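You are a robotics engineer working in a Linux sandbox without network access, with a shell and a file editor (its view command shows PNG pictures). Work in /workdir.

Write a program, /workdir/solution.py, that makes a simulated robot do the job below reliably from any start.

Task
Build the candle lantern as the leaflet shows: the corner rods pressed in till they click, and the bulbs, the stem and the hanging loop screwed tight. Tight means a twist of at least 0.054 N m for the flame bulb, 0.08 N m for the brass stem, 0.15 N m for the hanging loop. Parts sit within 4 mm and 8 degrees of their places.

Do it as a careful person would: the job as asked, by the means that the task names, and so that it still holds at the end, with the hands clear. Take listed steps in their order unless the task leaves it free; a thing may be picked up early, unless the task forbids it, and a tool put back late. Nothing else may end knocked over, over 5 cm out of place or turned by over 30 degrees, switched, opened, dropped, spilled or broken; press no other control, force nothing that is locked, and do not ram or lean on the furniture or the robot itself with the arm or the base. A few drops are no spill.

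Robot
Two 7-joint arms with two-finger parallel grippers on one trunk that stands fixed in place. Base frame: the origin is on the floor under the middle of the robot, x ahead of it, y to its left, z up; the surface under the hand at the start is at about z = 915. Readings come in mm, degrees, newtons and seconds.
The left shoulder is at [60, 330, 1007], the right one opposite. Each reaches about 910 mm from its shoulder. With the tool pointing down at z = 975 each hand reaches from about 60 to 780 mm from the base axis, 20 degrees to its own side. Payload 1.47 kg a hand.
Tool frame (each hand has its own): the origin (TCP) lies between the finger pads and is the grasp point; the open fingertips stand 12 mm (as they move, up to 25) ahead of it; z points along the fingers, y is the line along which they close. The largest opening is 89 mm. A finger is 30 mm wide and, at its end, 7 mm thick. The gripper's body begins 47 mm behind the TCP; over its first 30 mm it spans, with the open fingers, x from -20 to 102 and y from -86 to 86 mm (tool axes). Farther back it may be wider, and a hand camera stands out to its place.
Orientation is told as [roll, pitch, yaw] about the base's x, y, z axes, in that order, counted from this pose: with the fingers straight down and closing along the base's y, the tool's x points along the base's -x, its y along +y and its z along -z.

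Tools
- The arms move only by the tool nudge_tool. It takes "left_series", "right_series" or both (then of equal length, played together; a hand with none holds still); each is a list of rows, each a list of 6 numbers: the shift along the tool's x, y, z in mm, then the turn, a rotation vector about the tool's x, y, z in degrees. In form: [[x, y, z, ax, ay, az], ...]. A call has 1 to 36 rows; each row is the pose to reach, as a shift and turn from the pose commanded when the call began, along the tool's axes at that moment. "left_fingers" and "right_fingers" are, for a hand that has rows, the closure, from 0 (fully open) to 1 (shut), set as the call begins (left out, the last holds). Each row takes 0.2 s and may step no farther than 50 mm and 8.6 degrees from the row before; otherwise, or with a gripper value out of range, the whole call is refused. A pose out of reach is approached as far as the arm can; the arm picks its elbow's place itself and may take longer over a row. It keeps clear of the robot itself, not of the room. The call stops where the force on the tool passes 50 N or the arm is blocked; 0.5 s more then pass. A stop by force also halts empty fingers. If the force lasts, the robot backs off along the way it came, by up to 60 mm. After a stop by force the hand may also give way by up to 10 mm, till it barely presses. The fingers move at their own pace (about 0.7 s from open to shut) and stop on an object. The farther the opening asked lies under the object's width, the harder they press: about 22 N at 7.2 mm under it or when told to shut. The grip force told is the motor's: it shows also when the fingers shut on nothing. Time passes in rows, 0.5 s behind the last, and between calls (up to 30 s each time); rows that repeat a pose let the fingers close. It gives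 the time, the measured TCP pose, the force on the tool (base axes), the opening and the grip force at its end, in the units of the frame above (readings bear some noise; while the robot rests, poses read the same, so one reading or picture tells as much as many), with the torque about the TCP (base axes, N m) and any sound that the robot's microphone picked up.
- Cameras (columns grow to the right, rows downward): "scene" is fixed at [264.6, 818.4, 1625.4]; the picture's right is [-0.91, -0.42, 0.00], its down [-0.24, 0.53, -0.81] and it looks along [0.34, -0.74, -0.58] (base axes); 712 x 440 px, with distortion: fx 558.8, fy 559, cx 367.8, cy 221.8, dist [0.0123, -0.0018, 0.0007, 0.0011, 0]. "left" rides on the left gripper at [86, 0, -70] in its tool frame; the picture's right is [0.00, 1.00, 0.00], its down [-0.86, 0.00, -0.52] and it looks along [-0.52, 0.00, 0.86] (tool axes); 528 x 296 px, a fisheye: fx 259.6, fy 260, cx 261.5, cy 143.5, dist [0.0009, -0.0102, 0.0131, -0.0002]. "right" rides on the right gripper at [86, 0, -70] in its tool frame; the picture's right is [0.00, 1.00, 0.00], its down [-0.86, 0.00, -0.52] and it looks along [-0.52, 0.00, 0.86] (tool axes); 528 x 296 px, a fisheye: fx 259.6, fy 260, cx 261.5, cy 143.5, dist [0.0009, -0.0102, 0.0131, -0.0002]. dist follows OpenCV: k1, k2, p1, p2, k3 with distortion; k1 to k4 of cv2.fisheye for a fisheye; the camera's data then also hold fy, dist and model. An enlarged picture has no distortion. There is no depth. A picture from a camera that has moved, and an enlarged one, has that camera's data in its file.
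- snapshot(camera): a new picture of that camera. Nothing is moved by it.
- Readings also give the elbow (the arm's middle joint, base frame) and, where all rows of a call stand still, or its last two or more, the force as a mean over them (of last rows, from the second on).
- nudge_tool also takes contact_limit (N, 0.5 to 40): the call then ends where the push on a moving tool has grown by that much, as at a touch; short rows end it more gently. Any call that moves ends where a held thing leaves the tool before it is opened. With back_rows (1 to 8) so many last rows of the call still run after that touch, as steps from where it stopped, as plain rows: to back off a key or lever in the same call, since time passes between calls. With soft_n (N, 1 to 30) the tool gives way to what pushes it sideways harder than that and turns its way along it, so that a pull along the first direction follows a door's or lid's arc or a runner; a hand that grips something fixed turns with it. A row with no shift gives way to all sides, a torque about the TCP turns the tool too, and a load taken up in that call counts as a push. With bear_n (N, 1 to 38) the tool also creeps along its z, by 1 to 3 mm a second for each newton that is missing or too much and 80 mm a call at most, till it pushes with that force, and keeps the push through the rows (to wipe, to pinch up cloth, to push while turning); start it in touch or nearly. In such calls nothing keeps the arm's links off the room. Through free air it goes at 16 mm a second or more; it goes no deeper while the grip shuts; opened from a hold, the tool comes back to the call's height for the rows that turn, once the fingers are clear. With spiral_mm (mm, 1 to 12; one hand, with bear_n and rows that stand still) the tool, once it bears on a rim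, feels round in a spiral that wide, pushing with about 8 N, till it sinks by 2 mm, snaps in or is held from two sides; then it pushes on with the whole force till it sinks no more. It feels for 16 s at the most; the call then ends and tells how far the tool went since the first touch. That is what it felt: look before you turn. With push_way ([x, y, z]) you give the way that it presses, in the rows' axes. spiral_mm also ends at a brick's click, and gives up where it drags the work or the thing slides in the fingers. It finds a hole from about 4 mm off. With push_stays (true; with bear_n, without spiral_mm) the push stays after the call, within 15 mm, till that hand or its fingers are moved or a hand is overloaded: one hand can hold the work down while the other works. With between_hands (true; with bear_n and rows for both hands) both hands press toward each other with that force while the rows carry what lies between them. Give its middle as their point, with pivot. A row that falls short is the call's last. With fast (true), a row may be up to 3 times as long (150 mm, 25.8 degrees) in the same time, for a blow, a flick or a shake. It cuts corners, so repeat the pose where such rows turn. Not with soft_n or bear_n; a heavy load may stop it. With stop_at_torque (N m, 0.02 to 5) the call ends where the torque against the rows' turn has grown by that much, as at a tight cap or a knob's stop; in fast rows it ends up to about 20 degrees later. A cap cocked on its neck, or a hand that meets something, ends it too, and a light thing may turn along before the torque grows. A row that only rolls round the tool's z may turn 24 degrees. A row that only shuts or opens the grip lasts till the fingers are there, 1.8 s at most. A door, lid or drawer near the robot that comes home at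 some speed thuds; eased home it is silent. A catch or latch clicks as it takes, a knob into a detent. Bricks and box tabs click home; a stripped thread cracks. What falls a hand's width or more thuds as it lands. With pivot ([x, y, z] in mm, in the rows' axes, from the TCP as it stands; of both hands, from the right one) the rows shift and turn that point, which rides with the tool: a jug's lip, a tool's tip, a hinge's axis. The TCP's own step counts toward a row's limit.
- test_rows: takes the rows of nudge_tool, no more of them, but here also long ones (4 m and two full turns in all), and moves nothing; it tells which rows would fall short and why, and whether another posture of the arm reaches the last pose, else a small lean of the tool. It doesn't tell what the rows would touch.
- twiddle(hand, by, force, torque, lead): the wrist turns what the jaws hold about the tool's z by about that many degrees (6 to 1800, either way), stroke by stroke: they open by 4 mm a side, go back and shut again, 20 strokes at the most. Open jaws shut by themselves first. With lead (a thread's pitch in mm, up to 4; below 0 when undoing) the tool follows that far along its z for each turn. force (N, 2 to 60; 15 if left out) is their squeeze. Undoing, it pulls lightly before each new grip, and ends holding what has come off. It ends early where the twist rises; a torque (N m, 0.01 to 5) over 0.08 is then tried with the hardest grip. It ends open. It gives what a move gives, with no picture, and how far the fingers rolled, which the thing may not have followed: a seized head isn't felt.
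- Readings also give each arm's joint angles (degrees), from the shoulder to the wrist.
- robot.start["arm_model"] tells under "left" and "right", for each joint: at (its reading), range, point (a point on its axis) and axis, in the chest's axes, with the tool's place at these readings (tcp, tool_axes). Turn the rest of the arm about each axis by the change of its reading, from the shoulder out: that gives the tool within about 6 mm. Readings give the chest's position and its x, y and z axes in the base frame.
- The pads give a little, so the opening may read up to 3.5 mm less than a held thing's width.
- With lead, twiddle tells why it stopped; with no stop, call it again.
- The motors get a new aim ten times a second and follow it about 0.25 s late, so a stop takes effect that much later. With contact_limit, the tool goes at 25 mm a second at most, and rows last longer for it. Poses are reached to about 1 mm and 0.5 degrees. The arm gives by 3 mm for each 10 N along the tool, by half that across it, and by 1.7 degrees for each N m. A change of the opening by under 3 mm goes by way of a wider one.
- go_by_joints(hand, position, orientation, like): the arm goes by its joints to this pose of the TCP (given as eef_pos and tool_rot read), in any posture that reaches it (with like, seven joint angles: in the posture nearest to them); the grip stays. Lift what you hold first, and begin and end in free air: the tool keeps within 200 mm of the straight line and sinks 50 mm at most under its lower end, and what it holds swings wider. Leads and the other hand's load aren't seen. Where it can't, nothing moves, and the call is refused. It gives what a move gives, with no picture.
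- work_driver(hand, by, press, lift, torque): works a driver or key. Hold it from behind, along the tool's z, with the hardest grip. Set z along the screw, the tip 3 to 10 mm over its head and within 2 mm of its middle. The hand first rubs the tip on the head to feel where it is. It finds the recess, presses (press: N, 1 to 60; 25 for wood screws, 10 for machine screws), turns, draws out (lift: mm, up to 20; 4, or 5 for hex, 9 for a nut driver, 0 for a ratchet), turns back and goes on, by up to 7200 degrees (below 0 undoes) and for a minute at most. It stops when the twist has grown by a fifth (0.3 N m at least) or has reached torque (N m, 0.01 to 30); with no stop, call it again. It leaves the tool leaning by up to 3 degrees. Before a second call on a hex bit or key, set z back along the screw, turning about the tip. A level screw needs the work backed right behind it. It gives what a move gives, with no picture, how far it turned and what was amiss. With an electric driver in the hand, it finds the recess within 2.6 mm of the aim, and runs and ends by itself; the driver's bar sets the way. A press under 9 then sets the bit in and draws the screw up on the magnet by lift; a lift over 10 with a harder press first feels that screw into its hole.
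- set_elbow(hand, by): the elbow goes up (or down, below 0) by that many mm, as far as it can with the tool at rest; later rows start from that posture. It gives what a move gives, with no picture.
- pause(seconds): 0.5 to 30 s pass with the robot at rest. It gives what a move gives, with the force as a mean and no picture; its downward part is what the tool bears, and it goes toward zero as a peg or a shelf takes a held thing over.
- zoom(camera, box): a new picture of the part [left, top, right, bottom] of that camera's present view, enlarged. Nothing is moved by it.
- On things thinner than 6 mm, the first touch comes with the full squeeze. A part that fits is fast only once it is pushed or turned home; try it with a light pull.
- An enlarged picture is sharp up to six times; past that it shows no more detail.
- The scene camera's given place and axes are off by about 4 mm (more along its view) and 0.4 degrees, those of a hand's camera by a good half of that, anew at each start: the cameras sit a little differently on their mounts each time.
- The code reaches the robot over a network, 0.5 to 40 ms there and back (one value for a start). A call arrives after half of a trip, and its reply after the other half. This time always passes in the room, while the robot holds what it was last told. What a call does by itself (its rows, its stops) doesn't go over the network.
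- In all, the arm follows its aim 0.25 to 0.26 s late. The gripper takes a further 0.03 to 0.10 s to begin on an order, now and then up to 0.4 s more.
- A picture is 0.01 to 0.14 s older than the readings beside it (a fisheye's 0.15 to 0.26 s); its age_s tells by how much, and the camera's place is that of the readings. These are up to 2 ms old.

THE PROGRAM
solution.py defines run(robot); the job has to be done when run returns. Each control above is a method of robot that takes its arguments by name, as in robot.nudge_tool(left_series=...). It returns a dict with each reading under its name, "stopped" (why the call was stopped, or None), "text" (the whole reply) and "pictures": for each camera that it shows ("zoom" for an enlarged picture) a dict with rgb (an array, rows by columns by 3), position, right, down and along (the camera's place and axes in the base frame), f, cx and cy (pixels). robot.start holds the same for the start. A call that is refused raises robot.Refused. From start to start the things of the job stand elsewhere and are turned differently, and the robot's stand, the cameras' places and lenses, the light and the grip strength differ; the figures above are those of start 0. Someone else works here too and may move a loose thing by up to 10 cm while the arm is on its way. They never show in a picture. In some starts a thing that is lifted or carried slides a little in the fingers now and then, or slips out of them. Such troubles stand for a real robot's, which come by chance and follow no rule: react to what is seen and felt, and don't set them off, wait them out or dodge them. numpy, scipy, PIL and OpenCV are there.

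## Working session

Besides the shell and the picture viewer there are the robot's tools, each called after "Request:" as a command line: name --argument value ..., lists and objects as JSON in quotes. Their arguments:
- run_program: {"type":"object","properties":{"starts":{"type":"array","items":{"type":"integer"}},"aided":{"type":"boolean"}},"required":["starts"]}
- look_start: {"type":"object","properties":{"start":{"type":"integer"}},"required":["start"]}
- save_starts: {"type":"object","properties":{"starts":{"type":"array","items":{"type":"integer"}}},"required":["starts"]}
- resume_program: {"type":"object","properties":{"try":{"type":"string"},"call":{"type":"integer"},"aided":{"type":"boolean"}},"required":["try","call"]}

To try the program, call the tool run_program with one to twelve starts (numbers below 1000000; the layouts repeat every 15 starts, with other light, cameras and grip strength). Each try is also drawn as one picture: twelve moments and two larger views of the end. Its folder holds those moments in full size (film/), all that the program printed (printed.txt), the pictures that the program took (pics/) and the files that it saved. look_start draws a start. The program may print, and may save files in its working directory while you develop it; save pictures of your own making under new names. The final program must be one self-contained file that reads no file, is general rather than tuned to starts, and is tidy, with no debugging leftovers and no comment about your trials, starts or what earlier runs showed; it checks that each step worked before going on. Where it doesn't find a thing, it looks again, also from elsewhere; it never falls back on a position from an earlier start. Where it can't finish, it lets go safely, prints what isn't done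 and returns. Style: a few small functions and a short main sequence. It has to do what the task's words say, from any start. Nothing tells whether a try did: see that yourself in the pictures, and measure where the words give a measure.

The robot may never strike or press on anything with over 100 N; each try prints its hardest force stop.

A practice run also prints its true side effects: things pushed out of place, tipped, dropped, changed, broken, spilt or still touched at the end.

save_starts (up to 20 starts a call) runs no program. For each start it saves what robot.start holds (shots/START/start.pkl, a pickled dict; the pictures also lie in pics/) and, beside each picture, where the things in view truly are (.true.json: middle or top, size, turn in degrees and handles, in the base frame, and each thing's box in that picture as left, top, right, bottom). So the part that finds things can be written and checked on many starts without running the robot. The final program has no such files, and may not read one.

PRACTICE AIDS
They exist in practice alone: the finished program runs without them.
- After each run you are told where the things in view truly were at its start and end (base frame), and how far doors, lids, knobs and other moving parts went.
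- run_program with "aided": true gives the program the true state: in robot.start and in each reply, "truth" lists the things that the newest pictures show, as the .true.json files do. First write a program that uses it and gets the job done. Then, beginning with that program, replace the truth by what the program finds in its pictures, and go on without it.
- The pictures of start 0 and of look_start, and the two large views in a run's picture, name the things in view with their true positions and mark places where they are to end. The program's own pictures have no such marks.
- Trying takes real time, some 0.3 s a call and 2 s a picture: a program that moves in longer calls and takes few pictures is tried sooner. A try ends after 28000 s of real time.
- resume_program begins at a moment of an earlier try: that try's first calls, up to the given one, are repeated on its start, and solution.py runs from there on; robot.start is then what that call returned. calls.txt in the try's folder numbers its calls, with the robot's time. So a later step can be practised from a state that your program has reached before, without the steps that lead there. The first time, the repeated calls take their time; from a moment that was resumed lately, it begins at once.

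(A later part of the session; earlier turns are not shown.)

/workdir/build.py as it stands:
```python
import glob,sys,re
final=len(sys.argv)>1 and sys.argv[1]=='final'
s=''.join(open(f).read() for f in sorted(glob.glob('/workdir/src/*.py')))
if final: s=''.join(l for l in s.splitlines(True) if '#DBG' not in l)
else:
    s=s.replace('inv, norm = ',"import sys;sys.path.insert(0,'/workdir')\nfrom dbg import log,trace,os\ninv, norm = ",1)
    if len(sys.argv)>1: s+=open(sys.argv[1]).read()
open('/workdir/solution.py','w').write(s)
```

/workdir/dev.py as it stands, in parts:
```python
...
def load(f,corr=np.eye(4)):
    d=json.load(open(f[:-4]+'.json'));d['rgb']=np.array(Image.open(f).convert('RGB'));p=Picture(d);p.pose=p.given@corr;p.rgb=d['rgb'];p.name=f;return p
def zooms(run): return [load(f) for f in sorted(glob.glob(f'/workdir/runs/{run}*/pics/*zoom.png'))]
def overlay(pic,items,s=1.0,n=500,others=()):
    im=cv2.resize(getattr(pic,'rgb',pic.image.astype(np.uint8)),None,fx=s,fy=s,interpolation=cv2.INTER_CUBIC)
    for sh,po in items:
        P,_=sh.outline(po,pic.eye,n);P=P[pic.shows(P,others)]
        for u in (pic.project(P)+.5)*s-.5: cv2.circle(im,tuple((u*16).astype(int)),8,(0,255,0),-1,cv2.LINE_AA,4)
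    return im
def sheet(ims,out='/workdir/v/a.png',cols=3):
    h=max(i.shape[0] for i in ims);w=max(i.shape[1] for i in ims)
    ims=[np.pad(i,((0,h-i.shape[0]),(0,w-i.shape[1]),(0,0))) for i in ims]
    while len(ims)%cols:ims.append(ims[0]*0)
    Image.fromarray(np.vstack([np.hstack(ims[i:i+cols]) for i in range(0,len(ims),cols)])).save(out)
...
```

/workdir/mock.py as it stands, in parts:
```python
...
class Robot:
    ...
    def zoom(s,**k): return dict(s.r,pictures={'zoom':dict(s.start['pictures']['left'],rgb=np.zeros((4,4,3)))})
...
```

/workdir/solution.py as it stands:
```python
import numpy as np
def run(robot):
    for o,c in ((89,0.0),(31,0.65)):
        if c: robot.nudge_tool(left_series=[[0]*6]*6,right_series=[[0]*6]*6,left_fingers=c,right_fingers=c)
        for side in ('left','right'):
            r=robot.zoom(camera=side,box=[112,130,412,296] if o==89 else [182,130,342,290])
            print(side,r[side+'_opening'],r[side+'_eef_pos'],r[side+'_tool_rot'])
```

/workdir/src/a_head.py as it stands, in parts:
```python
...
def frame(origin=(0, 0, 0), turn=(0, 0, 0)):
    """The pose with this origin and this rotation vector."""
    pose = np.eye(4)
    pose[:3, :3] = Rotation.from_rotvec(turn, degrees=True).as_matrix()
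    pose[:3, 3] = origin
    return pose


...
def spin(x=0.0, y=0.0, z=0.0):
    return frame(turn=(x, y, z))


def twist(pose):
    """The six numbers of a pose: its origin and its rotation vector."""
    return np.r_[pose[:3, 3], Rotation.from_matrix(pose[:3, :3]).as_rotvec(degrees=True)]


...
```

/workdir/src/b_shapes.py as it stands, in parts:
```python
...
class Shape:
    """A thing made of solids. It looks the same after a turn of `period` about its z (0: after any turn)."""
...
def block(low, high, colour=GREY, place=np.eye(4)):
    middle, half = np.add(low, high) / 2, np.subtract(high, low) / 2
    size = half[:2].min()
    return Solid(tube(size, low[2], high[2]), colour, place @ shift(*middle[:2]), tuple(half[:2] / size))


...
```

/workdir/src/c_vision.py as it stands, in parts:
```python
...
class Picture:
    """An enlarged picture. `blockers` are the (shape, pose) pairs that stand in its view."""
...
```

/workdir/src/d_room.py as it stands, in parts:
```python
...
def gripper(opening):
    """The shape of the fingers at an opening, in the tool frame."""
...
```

Request:
run_program --starts '[45,46,47,48,49,50,51,52,0,1,2,3]' --aided true

```text
start 45: the program crashed; ended at 0 s after 1 calls; force stops 0; side effects: none; picture: runs/021_start45/film.png
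truly, at the start (base frame, mm): lantern base middle [600.0, 50.0, 951.0], turned -171.0 degrees; brass spacer middle [586.0, 245.0, 926.0], turned 155.0 degrees; candle arm cross middle [676.0, 362.0, 945.0], turned 72.0 degrees; candle sleeve middle [344.0, 124.0, 937.0], turned -101.0 degrees; candle sleeve middle [754.0, -149.0, 937.0], turned 163.0 degrees; candle sleeve middle [324.0, -123.0, 937.0], turned 28.0 degrees; candle sleeve middle [534.0, -293.0, 937.0], turned -87.0 degrees; arched top frame middle [440.0, 296.0, 945.0], turned -89.0 degrees; brass rosette middle [385.0, 61.0, 919.0], turned 153.0 degrees; flame bulb middle [389.0, 66.0, 934.0], turned 35.0 degrees; corner rod middle [596.0, -131.0, 1004.0], turned -174.0 degrees; flame bulb middle [491.0, -214.0, 944.0], turned -177.0 degrees; corner rod middle [601.0, -180.0, 1004.0], turned -174.0 degrees; flame bulb middle [413.0, -68.0, 944.0], turned -41.0 degrees; corner rod middle [606.0, -230.0, 1004.0], turned -174.0 degrees; flame bulb middle [469.0, 49.0, 944.0], turned -50.0 degrees
truly, at the end (base frame, mm): lantern base middle [600.0, 50.0, 951.0], turned -171.0 degrees; brass spacer middle [586.0, 245.0, 926.0], turned 155.0 degrees; candle arm cross middle [676.0, 362.0, 945.0], turned 72.0 degrees; candle sleeve middle [344.0, 124.0, 937.0], turned -101.0 degrees; candle sleeve middle [754.0, -149.0, 937.0], turned 163.0 degrees; candle sleeve middle [324.0, -123.0, 937.0], turned 28.0 degrees; candle sleeve middle [534.0, -293.0, 937.0], turned -87.0 degrees; arched top frame middle [440.0, 296.0, 945.0], turned -89.0 degrees; brass rosette middle [385.0, 61.0, 919.0], turned 153.0 degrees; flame bulb middle [389.0, 66.0, 934.0], turned 35.0 degrees; corner rod middle [596.0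, -131.0, 1004.0], turned -174.0 degrees; flame bulb middle [491.0, -214.0, 944.0], turned -177.0 degrees; corner rod middle [601.0, -180.0, 1004.0], turned -174.0 degrees; flame bulb middle [413.0, -68.0, 944.0], turned -41.0 degrees; corner rod middle [606.0, -230.0, 1004.0], turned -174.0 degrees; flame bulb middle [469.0, 49.0, 944.0], turned -50.0 degrees
Traceback (most recent call last):
  File "solution.py", line 7, in run
    print(side,r[side+'_opening'],r[side+'_eef_pos'],r[side+'_tool_rot'])
               ~^^^^^^^^^^^^^^^^^
KeyError: 'left_opening'

start 46: the program crashed; ended at 0 s after 1 calls; force stops 0; side effects: none; picture: runs/021_start46/film.png
truly, at the start (base frame, mm): lantern base middle [616.0, 57.0, 951.0], turned 82.0 degrees; brass spacer middle [494.0, 198.0, 926.0], turned 133.0 degrees; candle arm cross middle [662.0, 321.0, 945.0], turned -59.0 degrees; candle sleeve middle [391.0, 33.0, 937.0], turned -101.0 degrees; candle sleeve middle [471.0, -57.0, 937.0], turned 62.0 degrees; candle sleeve middle [487.0, -128.0, 937.0], turned 65.0 degrees; candle sleeve middle [581.0, -360.0, 937.0], turned -158.0 degrees; arched top frame middle [433.0, 357.0, 945.0], turned 3.0 degrees; brass rosette middle [480.0, 30.0, 919.0], turned 2.0 degrees; flame bulb middle [390.0, -67.0, 944.0], turned 160.0 degrees; corner rod middle [697.0, -124.0, 1004.0], turned 178.0 degrees; flame bulb middle [338.0, -276.0, 944.0], turned -55.0 degrees; corner rod middle [696.0, -173.0, 1004.0], turned 178.0 degrees; flame bulb middle [507.0, -263.0, 944.0], turned -76.0 degrees; corner rod middle [695.0, -223.0, 1004.0], turned 178.0 degrees; flame bulb middle [489.0, -325.0, 944.0], turned -93.0 degrees
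truly, at the end (base frame, mm): lantern base middle [616.0, 57.0, 951.0], turned 82.0 degrees; brass spacer middle [494.0, 198.0, 926.0], turned 133.0 degrees; candle arm cross middle [662.0, 321.0, 945.0], turned -59.0 degrees; candle sleeve middle [391.0, 33.0, 937.0], turned -101.0 degrees; candle sleeve middle [471.0, -57.0, 937.0], turned 62.0 degrees; candle sleeve middle [487.0, -128.0, 937.0], turned 65.0 degrees; candle sleeve middle [581.0, -360.0, 937.0], turned -158.0 degrees; arched top frame middle [433.0, 357.0, 945.0], turned 3.0 degrees; brass rosette middle [480.0, 30.0, 919.0], turned 2.0 degrees; flame bulb middle [390.0, -67.0, 944.0], turned 160.0 degrees; corner rod middle [697.0, -124.0, 1004.0], turned 178.0 degrees; flame bulb middle [338.0, -276.0, 944.0], turned -55.0 degrees; corner rod middle [696.0, -173.0, 1004.0], turned 178.0 degrees; flame bulb middle [507.0, -263.0, 944.0], turned -76.0 degrees; corner rod middle [695.0, -223.0, 1004.0], turned 178.0 degrees; flame bulb middle [489.0, -325.0, 944.0], turned -93.0 degrees
Traceback (most recent call last):
  File "solution.py", line 7, in run
    print(side,r[side+'_opening'],r[side+'_eef_pos'],r[side+'_tool_rot'])
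               ~^^^^^^^^^^^^^^^^^
KeyError: 'left_opening'

start 47: the program crashed; ended at 0 s after 1 calls; force stops 0; side effects: none; picture: runs/021_start47/film.png
truly, at the start (base frame, mm): lantern base middle [519.0, 130.0, 951.0], turned -144.0 degrees; brass spacer middle [744.0, 132.0, 926.0], turned 3.0 degrees; candle arm cross middle [663.0, 366.0, 945.0], turned 106.0 degrees; candle sleeve middle [758.0, -232.0, 937.0], turned -38.0 degrees; candle sleeve middle [667.0, 16.0, 937.0], turned 95.0 degrees; candle sleeve middle [770.0, -67.0, 937.0], turned -154.0 degrees; candle sleeve middle [355.0, -178.0, 937.0], turned -127.0 degrees; arched top frame middle [464.0, 378.0, 945.0], turned -74.0 degrees; brass rosette middle [686.0, 168.0, 919.0], turned -82.0 degrees; flame bulb middle [369.0, 7.0, 944.0], turned -75.0 degrees; corner rod middle [646.0, -83.0, 1004.0], turned 168.0 degrees; flame bulb middle [326.0, 167.0, 944.0], turned 143.0 degrees; corner rod middle [635.0, -132.0, 1004.0], turned 168.0 degrees; flame bulb middle [330.0, -93.0, 944.0], turned -63.0 degrees; corner rod middle [625.0, -181.0, 1004.0], turned 168.0 degrees; flame bulb middle [502.0, -170.0, 944.0], turned 97.0 degrees
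truly, at the end (base frame, mm): lantern base middle [519.0, 130.0, 951.0], turned -144.0 degrees; brass spacer middle [744.0, 132.0, 926.0], turned 3.0 degrees; candle arm cross middle [663.0, 366.0, 945.0], turned 106.0 degrees; candle sleeve middle [758.0, -232.0, 937.0], turned -38.0 degrees; candle sleeve middle [667.0, 16.0, 937.0], turned 95.0 degrees; candle sleeve middle [770.0, -67.0, 937.0], turned -154.0 degrees; candle sleeve middle [355.0, -178.0, 937.0], turned -127.0 degrees; arched top frame middle [464.0, 378.0, 945.0], turned -74.0 degrees; brass rosette middle [686.0, 168.0, 919.0], turned -82.0 degrees; flame bulb middle [369.0, 7.0, 944.0], turned -75.0 degrees; corner rod middle [646.0, -83.0, 1004.0], turned 168.0 degrees; flame bulb middle [326.0, 167.0, 944.0], turned 143.0 degrees; corner rod middle [635.0, -132.0, 1004.0], turned 168.0 degrees; flame bulb middle [330.0, -93.0, 944.0], turned -63.0 degrees; corner rod middle [625.0, -181.0, 1004.0], turned 168.0 degrees; flame bulb middle [502.0, -170.0, 944.0], turned 97.0 degrees
Traceback (most recent call last):
  File "solution.py", line 7, in run
    print(side,r[side+'_opening'],r[side+'_eef_pos'],r[side+'_tool_rot'])
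               ~^^^^^^^^^^^^^^^^^
KeyError: 'left_opening'

start 48: the program crashed; ended at 0 s after 1 calls; force stops 0; side effects: none; picture: runs/021_start48/film.png
truly, at the start (base frame, mm): lantern base middle [654.0, -26.0, 951.0], turned 67.0 degrees; brass spacer middle [506.0, 0.0, 926.0], turned 11.0 degrees; candle arm cross middle [664.0, 307.0, 945.0], turned -131.0 degrees; candle sleeve middle [698.0, -260.0, 937.0], turned -114.0 degrees; candle sleeve middle [403.0, -69.0, 937.0], turned -74.0 degrees; candle sleeve middle [520.0, -183.0, 937.0], turned 13.0 degrees; candle sleeve middle [331.0, -244.0, 937.0], turned -7.0 degrees; arched top frame middle [455.0, 290.0, 945.0], turned -99.0 degrees; brass rosette middle [518.0, -83.0, 919.0], turned 173.0 degrees; flame bulb middle [336.0, -364.0, 926.0], turned -79.0 degrees; corner rod middle [592.0, -205.0, 1004.0], turned 180.0 degrees; flame bulb middle [513.0, -264.0, 944.0], turned 168.0 degrees; corner rod middle [592.0, -255.0, 1004.0], turned 180.0 degrees; flame bulb middle [501.0, -369.0, 944.0], turned -60.0 degrees; corner rod middle [592.0, -305.0, 1004.0], turned 180.0 degrees; flame bulb middle [368.0, -162.0, 944.0], turned -81.0 degrees
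truly, at the end (base frame, mm): lantern base middle [654.0, -26.0, 951.0], turned 67.0 degrees; brass spacer middle [506.0, 0.0, 926.0], turned 11.0 degrees; candle arm cross middle [664.0, 307.0, 945.0], turned -131.0 degrees; candle sleeve middle [698.0, -260.0, 937.0], turned -114.0 degrees; candle sleeve middle [403.0, -69.0, 937.0], turned -74.0 degrees; candle sleeve middle [520.0, -183.0, 937.0], turned 13.0 degrees; candle sleeve middle [331.0, -244.0, 937.0], turned -7.0 degrees; arched top frame middle [455.0, 290.0, 945.0], turned -99.0 degrees; brass rosette middle [518.0, -83.0, 919.0], turned 173.0 degrees; flame bulb middle [336.0, -364.0, 926.0], turned -79.0 degrees; corner rod middle [592.0, -205.0, 1004.0], turned 180.0 degrees; flame bulb middle [513.0, -264.0, 944.0], turned 168.0 degrees; corner rod middle [592.0, -255.0, 1004.0], turned 180.0 degrees; flame bulb middle [501.0, -369.0, 944.0], turned -60.0 degrees; corner rod middle [592.0, -305.0, 1004.0], turned 180.0 degrees; flame bulb middle [368.0, -162.0, 944.0], turned -81.0 degrees
Traceback (most recent call last):
  File "solution.py", line 7, in run
    print(side,r[side+'_opening'],r[side+'_eef_pos'],r[side+'_tool_rot'])
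               ~^^^^^^^^^^^^^^^^^
KeyError: 'left_opening'

start 49: the program crashed; ended at 0 s after 1 calls; force stops 0; side effects: none; picture: runs/021_start49/film.png
truly, at the start (base frame, mm): lantern base middle [522.0, 114.0, 951.0], turned 168.0 degrees; brass spacer middle [604.0, 253.0, 926.0], turned -86.0 degrees; candle arm cross middle [614.0, 398.0, 945.0], turned -88.0 degrees; candle sleeve middle [482.0, 259.0, 937.0], turned -160.0 degrees; candle sleeve middle [346.0, -26.0, 937.0], turned -31.0 degrees; candle sleeve middle [371.0, 95.0, 937.0], turned -177.0 degrees; candle sleeve middle [755.0, -180.0, 937.0], turned -163.0 degrees; arched top frame middle [420.0, 412.0, 945.0], turned -140.0 degrees; brass rosette middle [332.0, 218.0, 919.0], turned 140.0 degrees; flame bulb middle [713.0, 78.0, 944.0], turned -175.0 degrees; corner rod middle [631.0, -52.0, 1004.0], turned 180.0 degrees; flame bulb middle [305.0, 97.0, 944.0], turned 147.0 degrees; corner rod middle [630.0, -102.0, 1004.0], turned 180.0 degrees; flame bulb middle [324.0, -113.0, 944.0], turned 94.0 degrees; corner rod middle [630.0, -152.0, 1004.0], turned 180.0 degrees; flame bulb middle [529.0, -104.0, 944.0], turned 23.0 degrees
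truly, at the end (base frame, mm): lantern base middle [522.0, 114.0, 951.0], turned 168.0 degrees; brass spacer middle [604.0, 253.0, 926.0], turned -86.0 degrees; candle arm cross middle [614.0, 398.0, 945.0], turned -88.0 degrees; candle sleeve middle [482.0, 259.0, 937.0], turned -160.0 degrees; candle sleeve middle [346.0, -26.0, 937.0], turned -31.0 degrees; candle sleeve middle [371.0, 95.0, 937.0], turned -177.0 degrees; candle sleeve middle [755.0, -180.0, 937.0], turned -163.0 degrees; arched top frame middle [420.0, 412.0, 945.0], turned -140.0 degrees; brass rosette middle [332.0, 218.0, 919.0], turned 140.0 degrees; flame bulb middle [713.0, 78.0, 944.0], turned -175.0 degrees; corner rod middle [631.0, -52.0, 1004.0], turned 180.0 degrees; flame bulb middle [305.0, 97.0, 944.0], turned 147.0 degrees; corner rod middle [630.0, -102.0, 1004.0], turned 180.0 degrees; flame bulb middle [324.0, -113.0, 944.0], turned 94.0 degrees; corner rod middle [630.0, -152.0, 1004.0], turned 180.0 degrees; flame bulb middle [529.0, -104.0, 944.0], turned 23.0 degrees
Traceback (most recent call last):
  File "solution.py", line 7, in run
    print(side,r[side+'_opening'],r[side+'_eef_pos'],r[side+'_tool_rot'])
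               ~^^^^^^^^^^^^^^^^^
KeyError: 'left_opening'

start 50: the program crashed; ended at 0 s after 1 calls; force stops 0; side effects: none; picture: runs/021_start50/film.png
truly, at the start (base frame, mm): lantern base middle [530.0, 119.0, 951.0], turned -89.0 degrees; brass spacer middle [669.0, 151.0, 926.0], turned 139.0 degrees; candle arm cross middle [670.0, 373.0, 945.0], turned 10.0 degrees; candle sleeve middle [390.0, -265.0, 937.0], turned -44.0 degrees; candle sleeve middle [482.0, -118.0, 937.0], turned 132.0 degrees; candle sleeve middle [704.0, 42.0, 937.0], turned 100.0 degrees; candle sleeve middle [328.0, -197.0, 937.0], turned -96.0 degrees; arched top frame middle [501.0, 368.0, 945.0], turned 93.0 degrees; brass rosette middle [362.0, 188.0, 919.0], turned 143.0 degrees; flame bulb middle [385.0, 251.0, 944.0], turned -154.0 degrees; corner rod middle [599.0, -36.0, 1004.0], turned -171.0 degrees; flame bulb middle [532.0, -224.0, 944.0], turned -25.0 degrees; corner rod middle [607.0, -85.0, 1004.0], turned -171.0 degrees; flame bulb middle [418.0, 14.0, 944.0], turned -64.0 degrees; corner rod middle [615.0, -135.0, 1004.0], turned -171.0 degrees; flame bulb middle [328.0, -6.0, 944.0], turned -101.0 degrees
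truly, at the end (base frame, mm): lantern base middle [530.0, 119.0, 951.0], turned -89.0 degrees; brass spacer middle [669.0, 151.0, 926.0], turned 139.0 degrees; candle arm cross middle [670.0, 373.0, 945.0], turned 10.0 degrees; candle sleeve middle [390.0, -265.0, 937.0], turned -44.0 degrees; candle sleeve middle [482.0, -118.0, 937.0], turned 132.0 degrees; candle sleeve middle [704.0, 42.0, 937.0], turned 100.0 degrees; candle sleeve middle [328.0, -197.0, 937.0], turned -96.0 degrees; arched top frame middle [501.0, 368.0, 945.0], turned 93.0 degrees; brass rosette middle [362.0, 188.0, 919.0], turned 143.0 degrees; flame bulb middle [385.0, 251.0, 944.0], turned -154.0 degrees; corner rod middle [599.0, -36.0, 1004.0], turned -171.0 degrees; flame bulb middle [532.0, -224.0, 944.0], turned -25.0 degrees; corner rod middle [607.0, -85.0, 1004.0], turned -171.0 degrees; flame bulb middle [418.0, 14.0, 944.0], turned -64.0 degrees; corner rod middle [615.0, -135.0, 1004.0], turned -171.0 degrees; flame bulb middle [328.0, -6.0, 944.0], turned -101.0 degrees
Traceback (most recent call last):
  File "solution.py", line 7, in run
    print(side,r[side+'_opening'],r[side+'_eef_pos'],r[side+'_tool_rot'])
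               ~^^^^^^^^^^^^^^^^^
KeyError: 'left_opening'

start 51: the program crashed; ended at 0 s after 1 calls; force stops 0; side effects: none; picture: runs/021_start51/film.png
truly, at the start (base frame, mm): lantern base middle [542.0, 40.0, 951.0], turned -89.0 degrees; brass spacer middle [693.0, -36.0, 926.0], turned 93.0 degrees; candle arm cross middle [631.0, 358.0, 945.0], turned 170.0 degrees; candle sleeve middle [582.0, -79.0, 937.0], turned 35.0 degrees; candle sleeve middle [753.0, -11.0, 937.0], turned -5.0 degrees; candle sleeve middle [509.0, -197.0, 937.0], turned 96.0 degrees; candle sleeve middle [583.0, -204.0, 937.0], turned -136.0 degrees; arched top frame middle [436.0, 288.0, 945.0], turned 167.0 degrees; brass rosette middle [397.0, 156.0, 919.0], turned 178.0 degrees; flame bulb middle [478.0, 184.0, 926.0], turned 97.0 degrees; corner rod middle [651.0, -151.0, 1004.0], turned -179.0 degrees; flame bulb middle [296.0, 62.0, 944.0], turned -144.0 degrees; corner rod middle [652.0, -201.0, 1004.0], turned -179.0 degrees; flame bulb middle [535.0, -88.0, 944.0], turned 179.0 degrees; corner rod middle [652.0, -251.0, 1004.0], turned -179.0 degrees; flame bulb middle [582.0, -289.0, 944.0], turned -143.0 degrees
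truly, at the end (base frame, mm): lantern base middle [542.0, 40.0, 951.0], turned -89.0 degrees; brass spacer middle [693.0, -36.0, 926.0], turned 93.0 degrees; candle arm cross middle [631.0, 358.0, 945.0], turned 170.0 degrees; candle sleeve middle [582.0, -79.0, 937.0], turned 35.0 degrees; candle sleeve middle [753.0, -11.0, 937.0], turned -5.0 degrees; candle sleeve middle [509.0, -197.0, 937.0], turned 96.0 degrees; candle sleeve middle [583.0, -204.0, 937.0], turned -136.0 degrees; arched top frame middle [436.0, 288.0, 945.0], turned 167.0 degrees; brass rosette middle [397.0, 156.0, 919.0], turned 178.0 degrees; flame bulb middle [478.0, 184.0, 926.0], turned 97.0 degrees; corner rod middle [651.0, -151.0, 1004.0], turned -179.0 degrees; flame bulb middle [296.0, 62.0, 944.0], turned -144.0 degrees; corner rod middle [652.0, -201.0, 1004.0], turned -179.0 degrees; flame bulb middle [535.0, -88.0, 944.0], turned 179.0 degrees; corner rod middle [652.0, -251.0, 1004.0], turned -179.0 degrees; flame bulb middle [582.0, -289.0, 944.0], turned -143.0 degrees
Traceback (most recent call last):
  File "solution.py", line 7, in run
    print(side,r[side+'_opening'],r[side+'_eef_pos'],r[side+'_tool_rot'])
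               ~^^^^^^^^^^^^^^^^^
KeyError: 'left_opening'

start 52: the program crashed; ended at 0 s after 1 calls; force stops 0; side effects: none; picture: runs/021_start52/film.png
truly, at the start (base frame, mm): lantern base middle [622.0, 30.0, 951.0], turned -80.0 degrees; brass spacer middle [343.0, 177.0, 926.0], turned -87.0 degrees; candle arm cross middle [681.0, 252.0, 945.0], turned -162.0 degrees; candle sleeve middle [540.0, -357.0, 937.0], turned 35.0 degrees; candle sleeve middle [423.0, -11.0, 937.0], turned -160.0 degrees; candle sleeve middle [492.0, -132.0, 937.0], turned -10.0 degrees; candle sleeve middle [457.0, -360.0, 937.0], turned -24.0 degrees; arched top frame middle [450.0, 349.0, 945.0], turned 163.0 degrees; brass rosette middle [453.0, 140.0, 919.0], turned -94.0 degrees; flame bulb middle [340.0, -149.0, 944.0], turned -43.0 degrees; corner rod middle [640.0, -125.0, 1004.0], turned 180.0 degrees; flame bulb middle [544.0, -97.0, 944.0], turned 19.0 degrees; corner rod middle [640.0, -175.0, 1004.0], turned 180.0 degrees; flame bulb middle [354.0, -47.0, 944.0], turned 165.0 degrees; corner rod middle [640.0, -225.0, 1004.0], turned 180.0 degrees; flame bulb middle [721.0, -260.0, 944.0], turned 81.0 degrees
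truly, at the end (base frame, mm): lantern base middle [622.0, 30.0, 951.0], turned -80.0 degrees; brass spacer middle [343.0, 177.0, 926.0], turned -87.0 degrees; candle arm cross middle [681.0, 252.0, 945.0], turned -162.0 degrees; candle sleeve middle [540.0, -357.0, 937.0], turned 35.0 degrees; candle sleeve middle [423.0, -11.0, 937.0], turned -160.0 degrees; candle sleeve middle [492.0, -132.0, 937.0], turned -10.0 degrees; candle sleeve middle [457.0, -360.0, 937.0], turned -24.0 degrees; arched top frame middle [450.0, 349.0, 945.0], turned 163.0 degrees; brass rosette middle [453.0, 140.0, 919.0], turned -94.0 degrees; flame bulb middle [340.0, -149.0, 944.0], turned -43.0 degrees; corner rod middle [640.0, -125.0, 1004.0], turned 180.0 degrees; flame bulb middle [544.0, -97.0, 944.0], turned 19.0 degrees; corner rod middle [640.0, -175.0, 1004.0], turned 180.0 degrees; flame bulb middle [354.0, -47.0, 944.0], turned 165.0 degrees; corner rod middle [640.0, -225.0, 1004.0], turned 180.0 degrees; flame bulb middle [721.0, -260.0, 944.0], turned 81.0 degrees
Traceback (most recent call last):
  File "solution.py", line 7, in run
    print(side,r[side+'_opening'],r[side+'_eef_pos'],r[side+'_tool_rot'])
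               ~^^^^^^^^^^^^^^^^^
KeyError: 'left_opening'

start 0: the program crashed; ended at 0 s after 1 calls; force stops 0; side effects: none; picture: runs/021_start0/film.png
truly, at the start (base frame, mm): lantern base middle [600.0, 50.0, 951.0], turned -171.0 degrees; brass spacer middle [586.0, 245.0, 926.0], turned 155.0 degrees; candle arm cross middle [676.0, 362.0, 945.0], turned 72.0 degrees; candle sleeve middle [344.0, 124.0, 937.0], turned -101.0 degrees; candle sleeve middle [754.0, -149.0, 937.0], turned 163.0 degrees; candle sleeve middle [324.0, -123.0, 937.0], turned 28.0 degrees; candle sleeve middle [534.0, -293.0, 937.0], turned -87.0 degrees; arched top frame middle [440.0, 296.0, 945.0], turned -89.0 degrees; brass rosette middle [385.0, 61.0, 919.0], turned 153.0 degrees; flame bulb middle [389.0, 66.0, 934.0], turned 35.0 degrees; corner rod middle [596.0, -131.0, 1004.0], turned -174.0 degrees; flame bulb middle [491.0, -214.0, 944.0], turned -177.0 degrees; corner rod middle [601.0, -180.0, 1004.0], turned -174.0 degrees; flame bulb middle [413.0, -68.0, 944.0], turned -41.0 degrees; corner rod middle [606.0, -230.0, 1004.0], turned -174.0 degrees; flame bulb middle [469.0, 49.0, 944.0], turned -50.0 degrees
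truly, at the end (base frame, mm): lantern base middle [600.0, 50.0, 951.0], turned -171.0 degrees; brass spacer middle [586.0, 245.0, 926.0], turned 155.0 degrees; candle arm cross middle [676.0, 362.0, 945.0], turned 72.0 degrees; candle sleeve middle [344.0, 124.0, 937.0], turned -101.0 degrees; candle sleeve middle [754.0, -149.0, 937.0], turned 163.0 degrees; candle sleeve middle [324.0, -123.0, 937.0], turned 28.0 degrees; candle sleeve middle [534.0, -293.0, 937.0], turned -87.0 degrees; arched top frame middle [440.0, 296.0, 945.0], turned -89.0 degrees; brass rosette middle [385.0, 61.0, 919.0], turned 153.0 degrees; flame bulb middle [389.0, 66.0, 934.0], turned 35.0 degrees; corner rod middle [596.0, -131.0, 1004.0], turned -174.0 degrees; flame bulb middle [491.0, -214.0, 944.0], turned -177.0 degrees; corner rod middle [601.0, -180.0, 1004.0], turned -174.0 degrees; flame bulb middle [413.0, -68.0, 944.0], turned -41.0 degrees; corner rod middle [606.0, -230.0, 1004.0], turned -174.0 degrees; flame bulb middle [469.0, 49.0, 944.0], turned -50.0 degrees
Traceback (most recent call last):
  File "solution.py", line 7, in run
    print(side,r[side+'_opening'],r[side+'_eef_pos'],r[side+'_tool_rot'])
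               ~^^^^^^^^^^^^^^^^^
KeyError: 'left_opening'

start 1: the program crashed; ended at 0 s after 1 calls; force stops 0; side effects: none; picture: runs/021_start1/film.png
truly, at the start (base frame, mm): lantern base middle [616.0, 58.0, 951.0], turned 82.0 degrees; brass spacer middle [494.0, 198.0, 926.0], turned 133.0 degrees; candle arm cross middle [662.0, 321.0, 945.0], turned -59.0 degrees; candle sleeve middle [391.0, 33.0, 937.0], turned -101.0 degrees; candle sleeve middle [471.0, -57.0, 937.0], turned 62.0 degrees; candle sleeve middle [487.0, -128.0, 937.0], turned 65.0 degrees; candle sleeve middle [581.0, -359.0, 937.0], turned -158.0 degrees; arched top frame middle [432.0, 357.0, 945.0], turned 3.0 degrees; brass rosette middle [480.0, 30.0, 919.0], turned 2.0 degrees; flame bulb middle [390.0, -67.0, 944.0], turned 160.0 degrees; corner rod middle [698.0, -123.0, 1004.0], turned 178.0 degrees; flame bulb middle [338.0, -276.0, 944.0], turned -55.0 degrees; corner rod middle [696.0, -173.0, 1004.0], turned 178.0 degrees; flame bulb middle [508.0, -262.0, 944.0], turned -76.0 degrees; corner rod middle [695.0, -223.0, 1004.0], turned 178.0 degrees; flame bulb middle [489.0, -325.0, 944.0], turned -93.0 degrees
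truly, at the end (base frame, mm): lantern base middle [616.0, 58.0, 951.0], turned 82.0 degrees; brass spacer middle [494.0, 198.0, 926.0], turned 133.0 degrees; candle arm cross middle [662.0, 321.0, 945.0], turned -59.0 degrees; candle sleeve middle [391.0, 33.0, 937.0], turned -101.0 degrees; candle sleeve middle [471.0, -57.0, 937.0], turned 62.0 degrees; candle sleeve middle [487.0, -128.0, 937.0], turned 65.0 degrees; candle sleeve middle [581.0, -359.0, 937.0], turned -158.0 degrees; arched top frame middle [432.0, 357.0, 945.0], turned 3.0 degrees; brass rosette middle [480.0, 30.0, 919.0], turned 2.0 degrees; flame bulb middle [390.0, -67.0, 944.0], turned 160.0 degrees; corner rod middle [698.0, -123.0, 1004.0], turned 178.0 degrees; flame bulb middle [338.0, -276.0, 944.0], turned -55.0 degrees; corner rod middle [696.0, -173.0, 1004.0], turned 178.0 degrees; flame bulb middle [508.0, -262.0, 944.0], turned -76.0 degrees; corner rod middle [695.0, -223.0, 1004.0], turned 178.0 degrees; flame bulb middle [489.0, -325.0, 944.0], turned -93.0 degrees
Traceback (most recent call last):
  File "solution.py", line 7, in run
    print(side,r[side+'_opening'],r[side+'_eef_pos'],r[side+'_tool_rot'])
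               ~^^^^^^^^^^^^^^^^^
KeyError: 'left_opening'

start 2: the program crashed; ended at 0 s after 1 calls; force stops 0; side effects: none; picture: runs/021_start2/film.png
truly, at the start (base frame, mm): lantern base middle [519.0, 131.0, 951.0], turned -144.0 degrees; brass spacer middle [744.0, 132.0, 926.0], turned 3.0 degrees; candle arm cross middle [662.0, 366.0, 945.0], turned 106.0 degrees; candle sleeve middle [758.0, -232.0, 937.0], turned -38.0 degrees; candle sleeve middle [667.0, 17.0, 937.0], turned 95.0 degrees; candle sleeve middle [770.0, -67.0, 937.0], turned -154.0 degrees; candle sleeve middle [355.0, -178.0, 937.0], turned -127.0 degrees; arched top frame middle [464.0, 378.0, 945.0], turned -74.0 degrees; brass rosette middle [686.0, 168.0, 919.0], turned -82.0 degrees; flame bulb middle [369.0, 8.0, 944.0], turned -75.0 degrees; corner rod middle [646.0, -83.0, 1004.0], turned 168.0 degrees; flame bulb middle [326.0, 167.0, 944.0], turned 143.0 degrees; corner rod middle [635.0, -132.0, 1004.0], turned 168.0 degrees; flame bulb middle [330.0, -93.0, 944.0], turned -63.0 degrees; corner rod middle [625.0, -181.0, 1004.0], turned 168.0 degrees; flame bulb middle [502.0, -170.0, 944.0], turned 97.0 degrees
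truly, at the end (base frame, mm): lantern base middle [519.0, 131.0, 951.0], turned -144.0 degrees; brass spacer middle [744.0, 132.0, 926.0], turned 3.0 degrees; candle arm cross middle [662.0, 366.0, 945.0], turned 106.0 degrees; candle sleeve middle [758.0, -232.0, 937.0], turned -38.0 degrees; candle sleeve middle [667.0, 17.0, 937.0], turned 95.0 degrees; candle sleeve middle [770.0, -67.0, 937.0], turned -154.0 degrees; candle sleeve middle [355.0, -178.0, 937.0], turned -127.0 degrees; arched top frame middle [464.0, 378.0, 945.0], turned -74.0 degrees; brass rosette middle [686.0, 168.0, 919.0], turned -82.0 degrees; flame bulb middle [369.0, 8.0, 944.0], turned -75.0 degrees; corner rod middle [646.0, -83.0, 1004.0], turned 168.0 degrees; flame bulb middle [326.0, 167.0, 944.0], turned 143.0 degrees; corner rod middle [635.0, -132.0, 1004.0], turned 168.0 degrees; flame bulb middle [330.0, -93.0, 944.0], turned -63.0 degrees; corner rod middle [625.0, -181.0, 1004.0], turned 168.0 degrees; flame bulb middle [502.0, -170.0, 944.0], turned 97.0 degrees
Traceback (most recent call last):
  File "solution.py", line 7, in run
    print(side,r[side+'_opening'],r[side+'_eef_pos'],r[side+'_tool_rot'])
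               ~^^^^^^^^^^^^^^^^^
KeyError: 'left_opening'

start 3: the program crashed; ended at 0 s after 1 calls; force stops 0; side effects: none; picture: runs/021_start3/film.png
truly, at the start (base frame, mm): lantern base middle [654.0, -26.0, 951.0], turned 67.0 degrees; brass spacer middle [506.0, 0.0, 926.0], turned 11.0 degrees; candle arm cross middle [664.0, 307.0, 945.0], turned -131.0 degrees; candle sleeve middle [698.0, -260.0, 937.0], turned -114.0 degrees; candle sleeve middle [403.0, -69.0, 937.0], turned -74.0 degrees; candle sleeve middle [520.0, -183.0, 937.0], turned 13.0 degrees; candle sleeve middle [331.0, -244.0, 937.0], turned -7.0 degrees; arched top frame middle [455.0, 290.0, 945.0], turned -99.0 degrees; brass rosette middle [518.0, -83.0, 919.0], turned 173.0 degrees; flame bulb middle [336.0, -364.0, 926.0], turned -79.0 degrees; corner rod middle [592.0, -205.0, 1004.0], turned 180.0 degrees; flame bulb middle [513.0, -264.0, 944.0], turned 168.0 degrees; corner rod middle [592.0, -255.0, 1004.0], turned 180.0 degrees; flame bulb middle [501.0, -369.0, 944.0], turned -60.0 degrees; corner rod middle [592.0, -305.0, 1004.0], turned 180.0 degrees; flame bulb middle [368.0, -162.0, 944.0], turned -81.0 degrees
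truly, at the end (base frame, mm): lantern base middle [654.0, -26.0, 951.0], turned 67.0 degrees; brass spacer middle [506.0, 0.0, 926.0], turned 11.0 degrees; candle arm cross middle [664.0, 307.0, 945.0], turned -131.0 degrees; candle sleeve middle [698.0, -260.0, 937.0], turned -114.0 degrees; candle sleeve middle [403.0, -69.0, 937.0], turned -74.0 degrees; candle sleeve middle [520.0, -183.0, 937.0], turned 13.0 degrees; candle sleeve middle [331.0, -244.0, 937.0], turned -7.0 degrees; arched top frame middle [455.0, 290.0, 945.0], turned -99.0 degrees; brass rosette middle [518.0, -83.0, 919.0], turned 173.0 degrees; flame bulb middle [336.0, -364.0, 926.0], turned -79.0 degrees; corner rod middle [592.0, -205.0, 1004.0], turned 180.0 degrees; flame bulb middle [513.0, -264.0, 944.0], turned 168.0 degrees; corner rod middle [592.0, -255.0, 1004.0], turned 180.0 degrees; flame bulb middle [501.0, -369.0, 944.0], turned -60.0 degrees; corner rod middle [592.0, -305.0, 1004.0], turned 180.0 degrees; flame bulb middle [368.0, -162.0, 944.0], turned -81.0 degrees
Traceback (most recent call last):
  File "solution.py", line 7, in run
    print(side,r[side+'_opening'],r[side+'_eef_pos'],r[side+'_tool_rot'])
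               ~^^^^^^^^^^^^^^^^^
KeyError: 'left_opening'
```

```bash
cd /workdir && python3 build.py && cat > t.py <<'E'
from dev import *
ps=zooms('021_start47')+zooms('021_start45')
ims=[]
for p in ps:
    tool=p.given@inv(CAMERA)
    print(p.rgb.shape,p.focal,p.centre)
    ims.append(overlay(p,[(gripper(89),tool)] if p is ps[0] else [],2.6,2000))
sheet(ims,cols=1)
d=json.load(open('start0/pics/000_left.json'));print(d)
E
python3 t.py
```

```text
(528, 528, 3) 348.8 [262.3 139.6]
(528, 528, 3) 348.8 [262.3 139.6]
{'position': [287.2, 119.3, 1271.3], 'right': [0.0014, 1.0, 0.0004], 'down': [0.8556, -0.0014, 0.5176], 'along': [0.5176, -0.0005, -0.8556], 'f': 259.6, 'cx': 261.5, 'cy': 143.5, 'fy': 260.0, 'dist': [0.0009, -0.0102, 0.0131, -0.0002], 'model': 'fisheye', 'age_s': 0.225}
```

View /workdir/v/a.png

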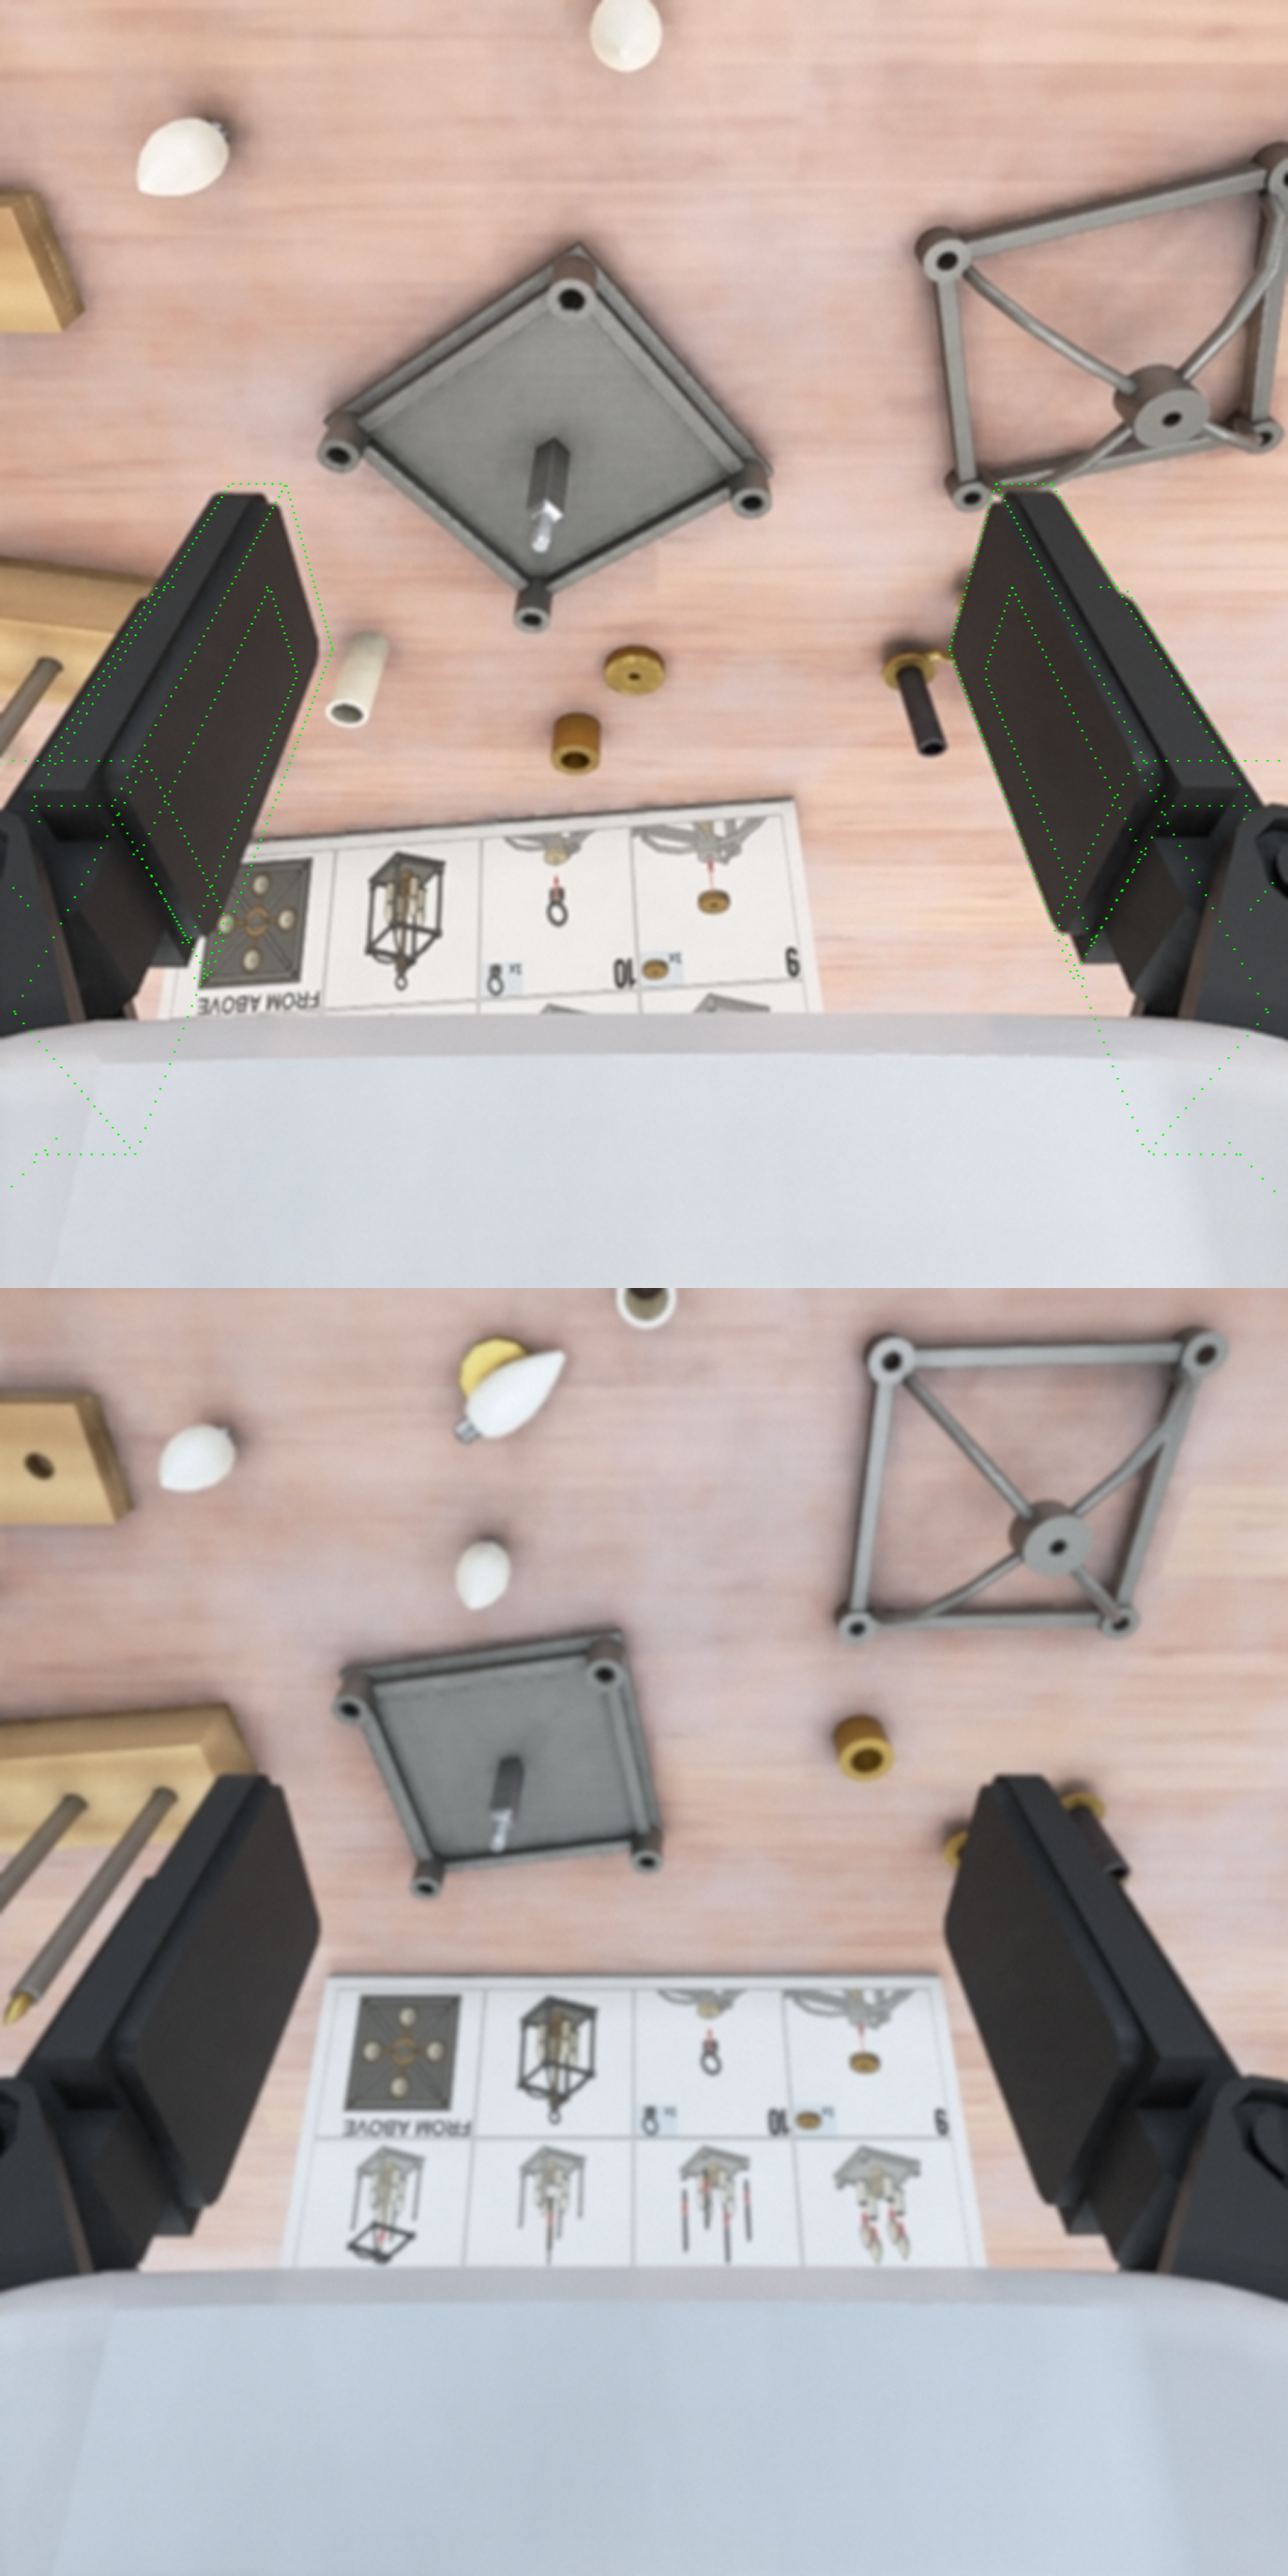

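```bash
cd /workdir && cat > fin.py <<'E'
from dev import *
def from_fisheye(d,f=420):
    K=np.array([[d['f'],0,d['cx']],[0,d['fy'],d['cy']],[0,0,1]]);R=Rotation.from_rotvec([15,0,0],degrees=True).as_matrix()
    P=np.array([[f,0,299.5],[0,f,199.5],[0,0,1]])
    m=cv2.fisheye.initUndistortRectifyMap(K,np.array(d['dist']),R,P,(600,400),cv2.CV_32FC1)
    G=np.array([d['right'],d['down'],d['along']]).T@R.T
    e=dict(rgb=cv2.remap(np.asarray(d['rgb']),*m,cv2.INTER_CUBIC),right=G[:,0],down=G[:,1],along=G[:,2],position=d['position'],f=f,cx=299.5+.3,cy=199.5+.3)
    p=Picture(e);p.rgb=e['rgb'];return p
def toolpose(s,side):
    P=frame(s[side+'_eef_pos']);P[:3,:3]=Rotation.from_euler('xyz',s[side+'_tool_rot'],degrees=True).as_matrix()*(-1,1,-1);return P
S=[]
for n in range(35):
    s=pickle.load(open(f'shots/{n}/start.pkl','rb'))
    for side in('left','right'):
        p=from_fisheye(s['pictures'][side]);p.tool=toolpose(s,side);p.tag=(n,side,s[side+'_opening']);S.append(p)
ZS=[]
for n in (0,1,2,3,45,46,47,48,49,50,51,52):
    p=zooms(f'021_start{n}/'[:-1])[0] if 0 else load(glob.glob(f'runs/021_start{n}/pics/*zoom.png')[0])
    f=glob.glob(f'runs/021_start{n}/pics/*left.json');d=json.load(open(f[0])) if f else None
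    if d:
        G=np.eye(4);G[:3,:3]=np.array([d['right'],d['down'],d['along']]).T;G[:3,3]=d['position']
    p.tool=G@inv(CAMERA) if d else None;p.tag=(n,'left');ZS.append(p)
def tips(a=14.2,y0=44.5,zt=11,zb=-27,b=15.3,y1=51.5,tip=11.8):
    f=[block((-a,y0,zb),(a,y0+2.2,zt)),block((-b,y0+2,tip-41),(b,y1,tip))]
    return Shape('tips',[s.at(spin(z=t)) for t in(0,180) for s in f])
def solve(sh,p,rot=.3):
    pose,share=fit(sh,p.tool,[p],(3,3,3,rot,rot,rot),p.tool[:3,:3],p.eye,spans=(4,2.5,1.6,1,.7,.5))
    return pose,share
if __name__=='__main__':
    sh=tips();out=[]
    for p in S+[p for p in ZS if p.tool is not None]:
        pose,share=solve(sh,p);d=inv(p.tool)@pose;out.append(np.r_[twist(d),share])
    out=np.array(out);print(out[:70].mean(0),out[:70].std(0));print(out[0:70:2].mean(0),out[1:70:2].mean(0));print(out[:8],out[70:])
    print(twist(inv(S[0].tool)@S[0].given@spin(x=15)@inv(CAMERA)))
    sheet([overlay(p,[(sh,solve(sh,p)[0])],2.3,1500) for p in (S[0],S[5])],cols=1)
E
python3 fin.py; ls runs/021_start0/pics
```

```text
[ 0.03  0.    0.   -0.    0.   -0.    0.5 ] [0.05 0.06 0.02 0.   0.   0.   0.11]
[ 0.03  0.01  0.01 -0.    0.   -0.    0.5 ] [ 0.03 -0.01 -0.    0.    0.    0.    0.49]
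[[ 0.07  0.08  0.02 -0.    0.   -0.    0.55]
 [ 0.06  0.01  0.01 -0.    0.    0.    0.51]
 [-0.01 -0.04  0.01  0.    0.    0.    0.34]
 [-0.01  0.05  0.   -0.    0.   -0.    0.37]
 [ 0.04  0.11 -0.01 -0.    0.   -0.    0.55]
 [ 0.   -0.09 -0.01  0.   -0.    0.    0.37]
 [ 0.09 -0.03  0.01  0.    0.    0.    0.7 ]
 [ 0.03 -0.12 -0.01  0.    0.    0.    0.53]] [[ 0.02  0.03 -0.02 -0.    0.   -0.    0.5 ]
 [ 0.03 -0.08  0.03  0.    0.    0.    0.36]
 [ 0.02 -0.07  0.04  0.    0.    0.    0.47]
 [-0.02  0.   -0.01 -0.   -0.    0.    0.69]
 [-0.03 -0.04 -0.02  0.   -0.    0.    0.44]
 [-0.02  0.01  0.02 -0.   -0.   -0.    0.38]
 [ 0.05 -0.07  0.    0.    0.    0.    0.57]
 [ 0.02 -0.03  0.01  0.    0.    0.    0.51]
 [-0.05  0.03  0.02 -0.   -0.   -0.    0.42]
 [ 0.08  0.04  0.01 -0.    0.   -0.    0.51]
 [ 0.03  0.11 -0.01 -0.    0.   -0.    0.46]
 [ 0.   -0.09 -0.    0.    0.    0.    0.47]]
[ 0.03  0.7   0.24 -0.02  0.03  0.08]
000_left.json
000_left.png
000_right.json
000_right.png
000_scene.json
000_scene.png
001_zoom.json
001_zoom.png
```

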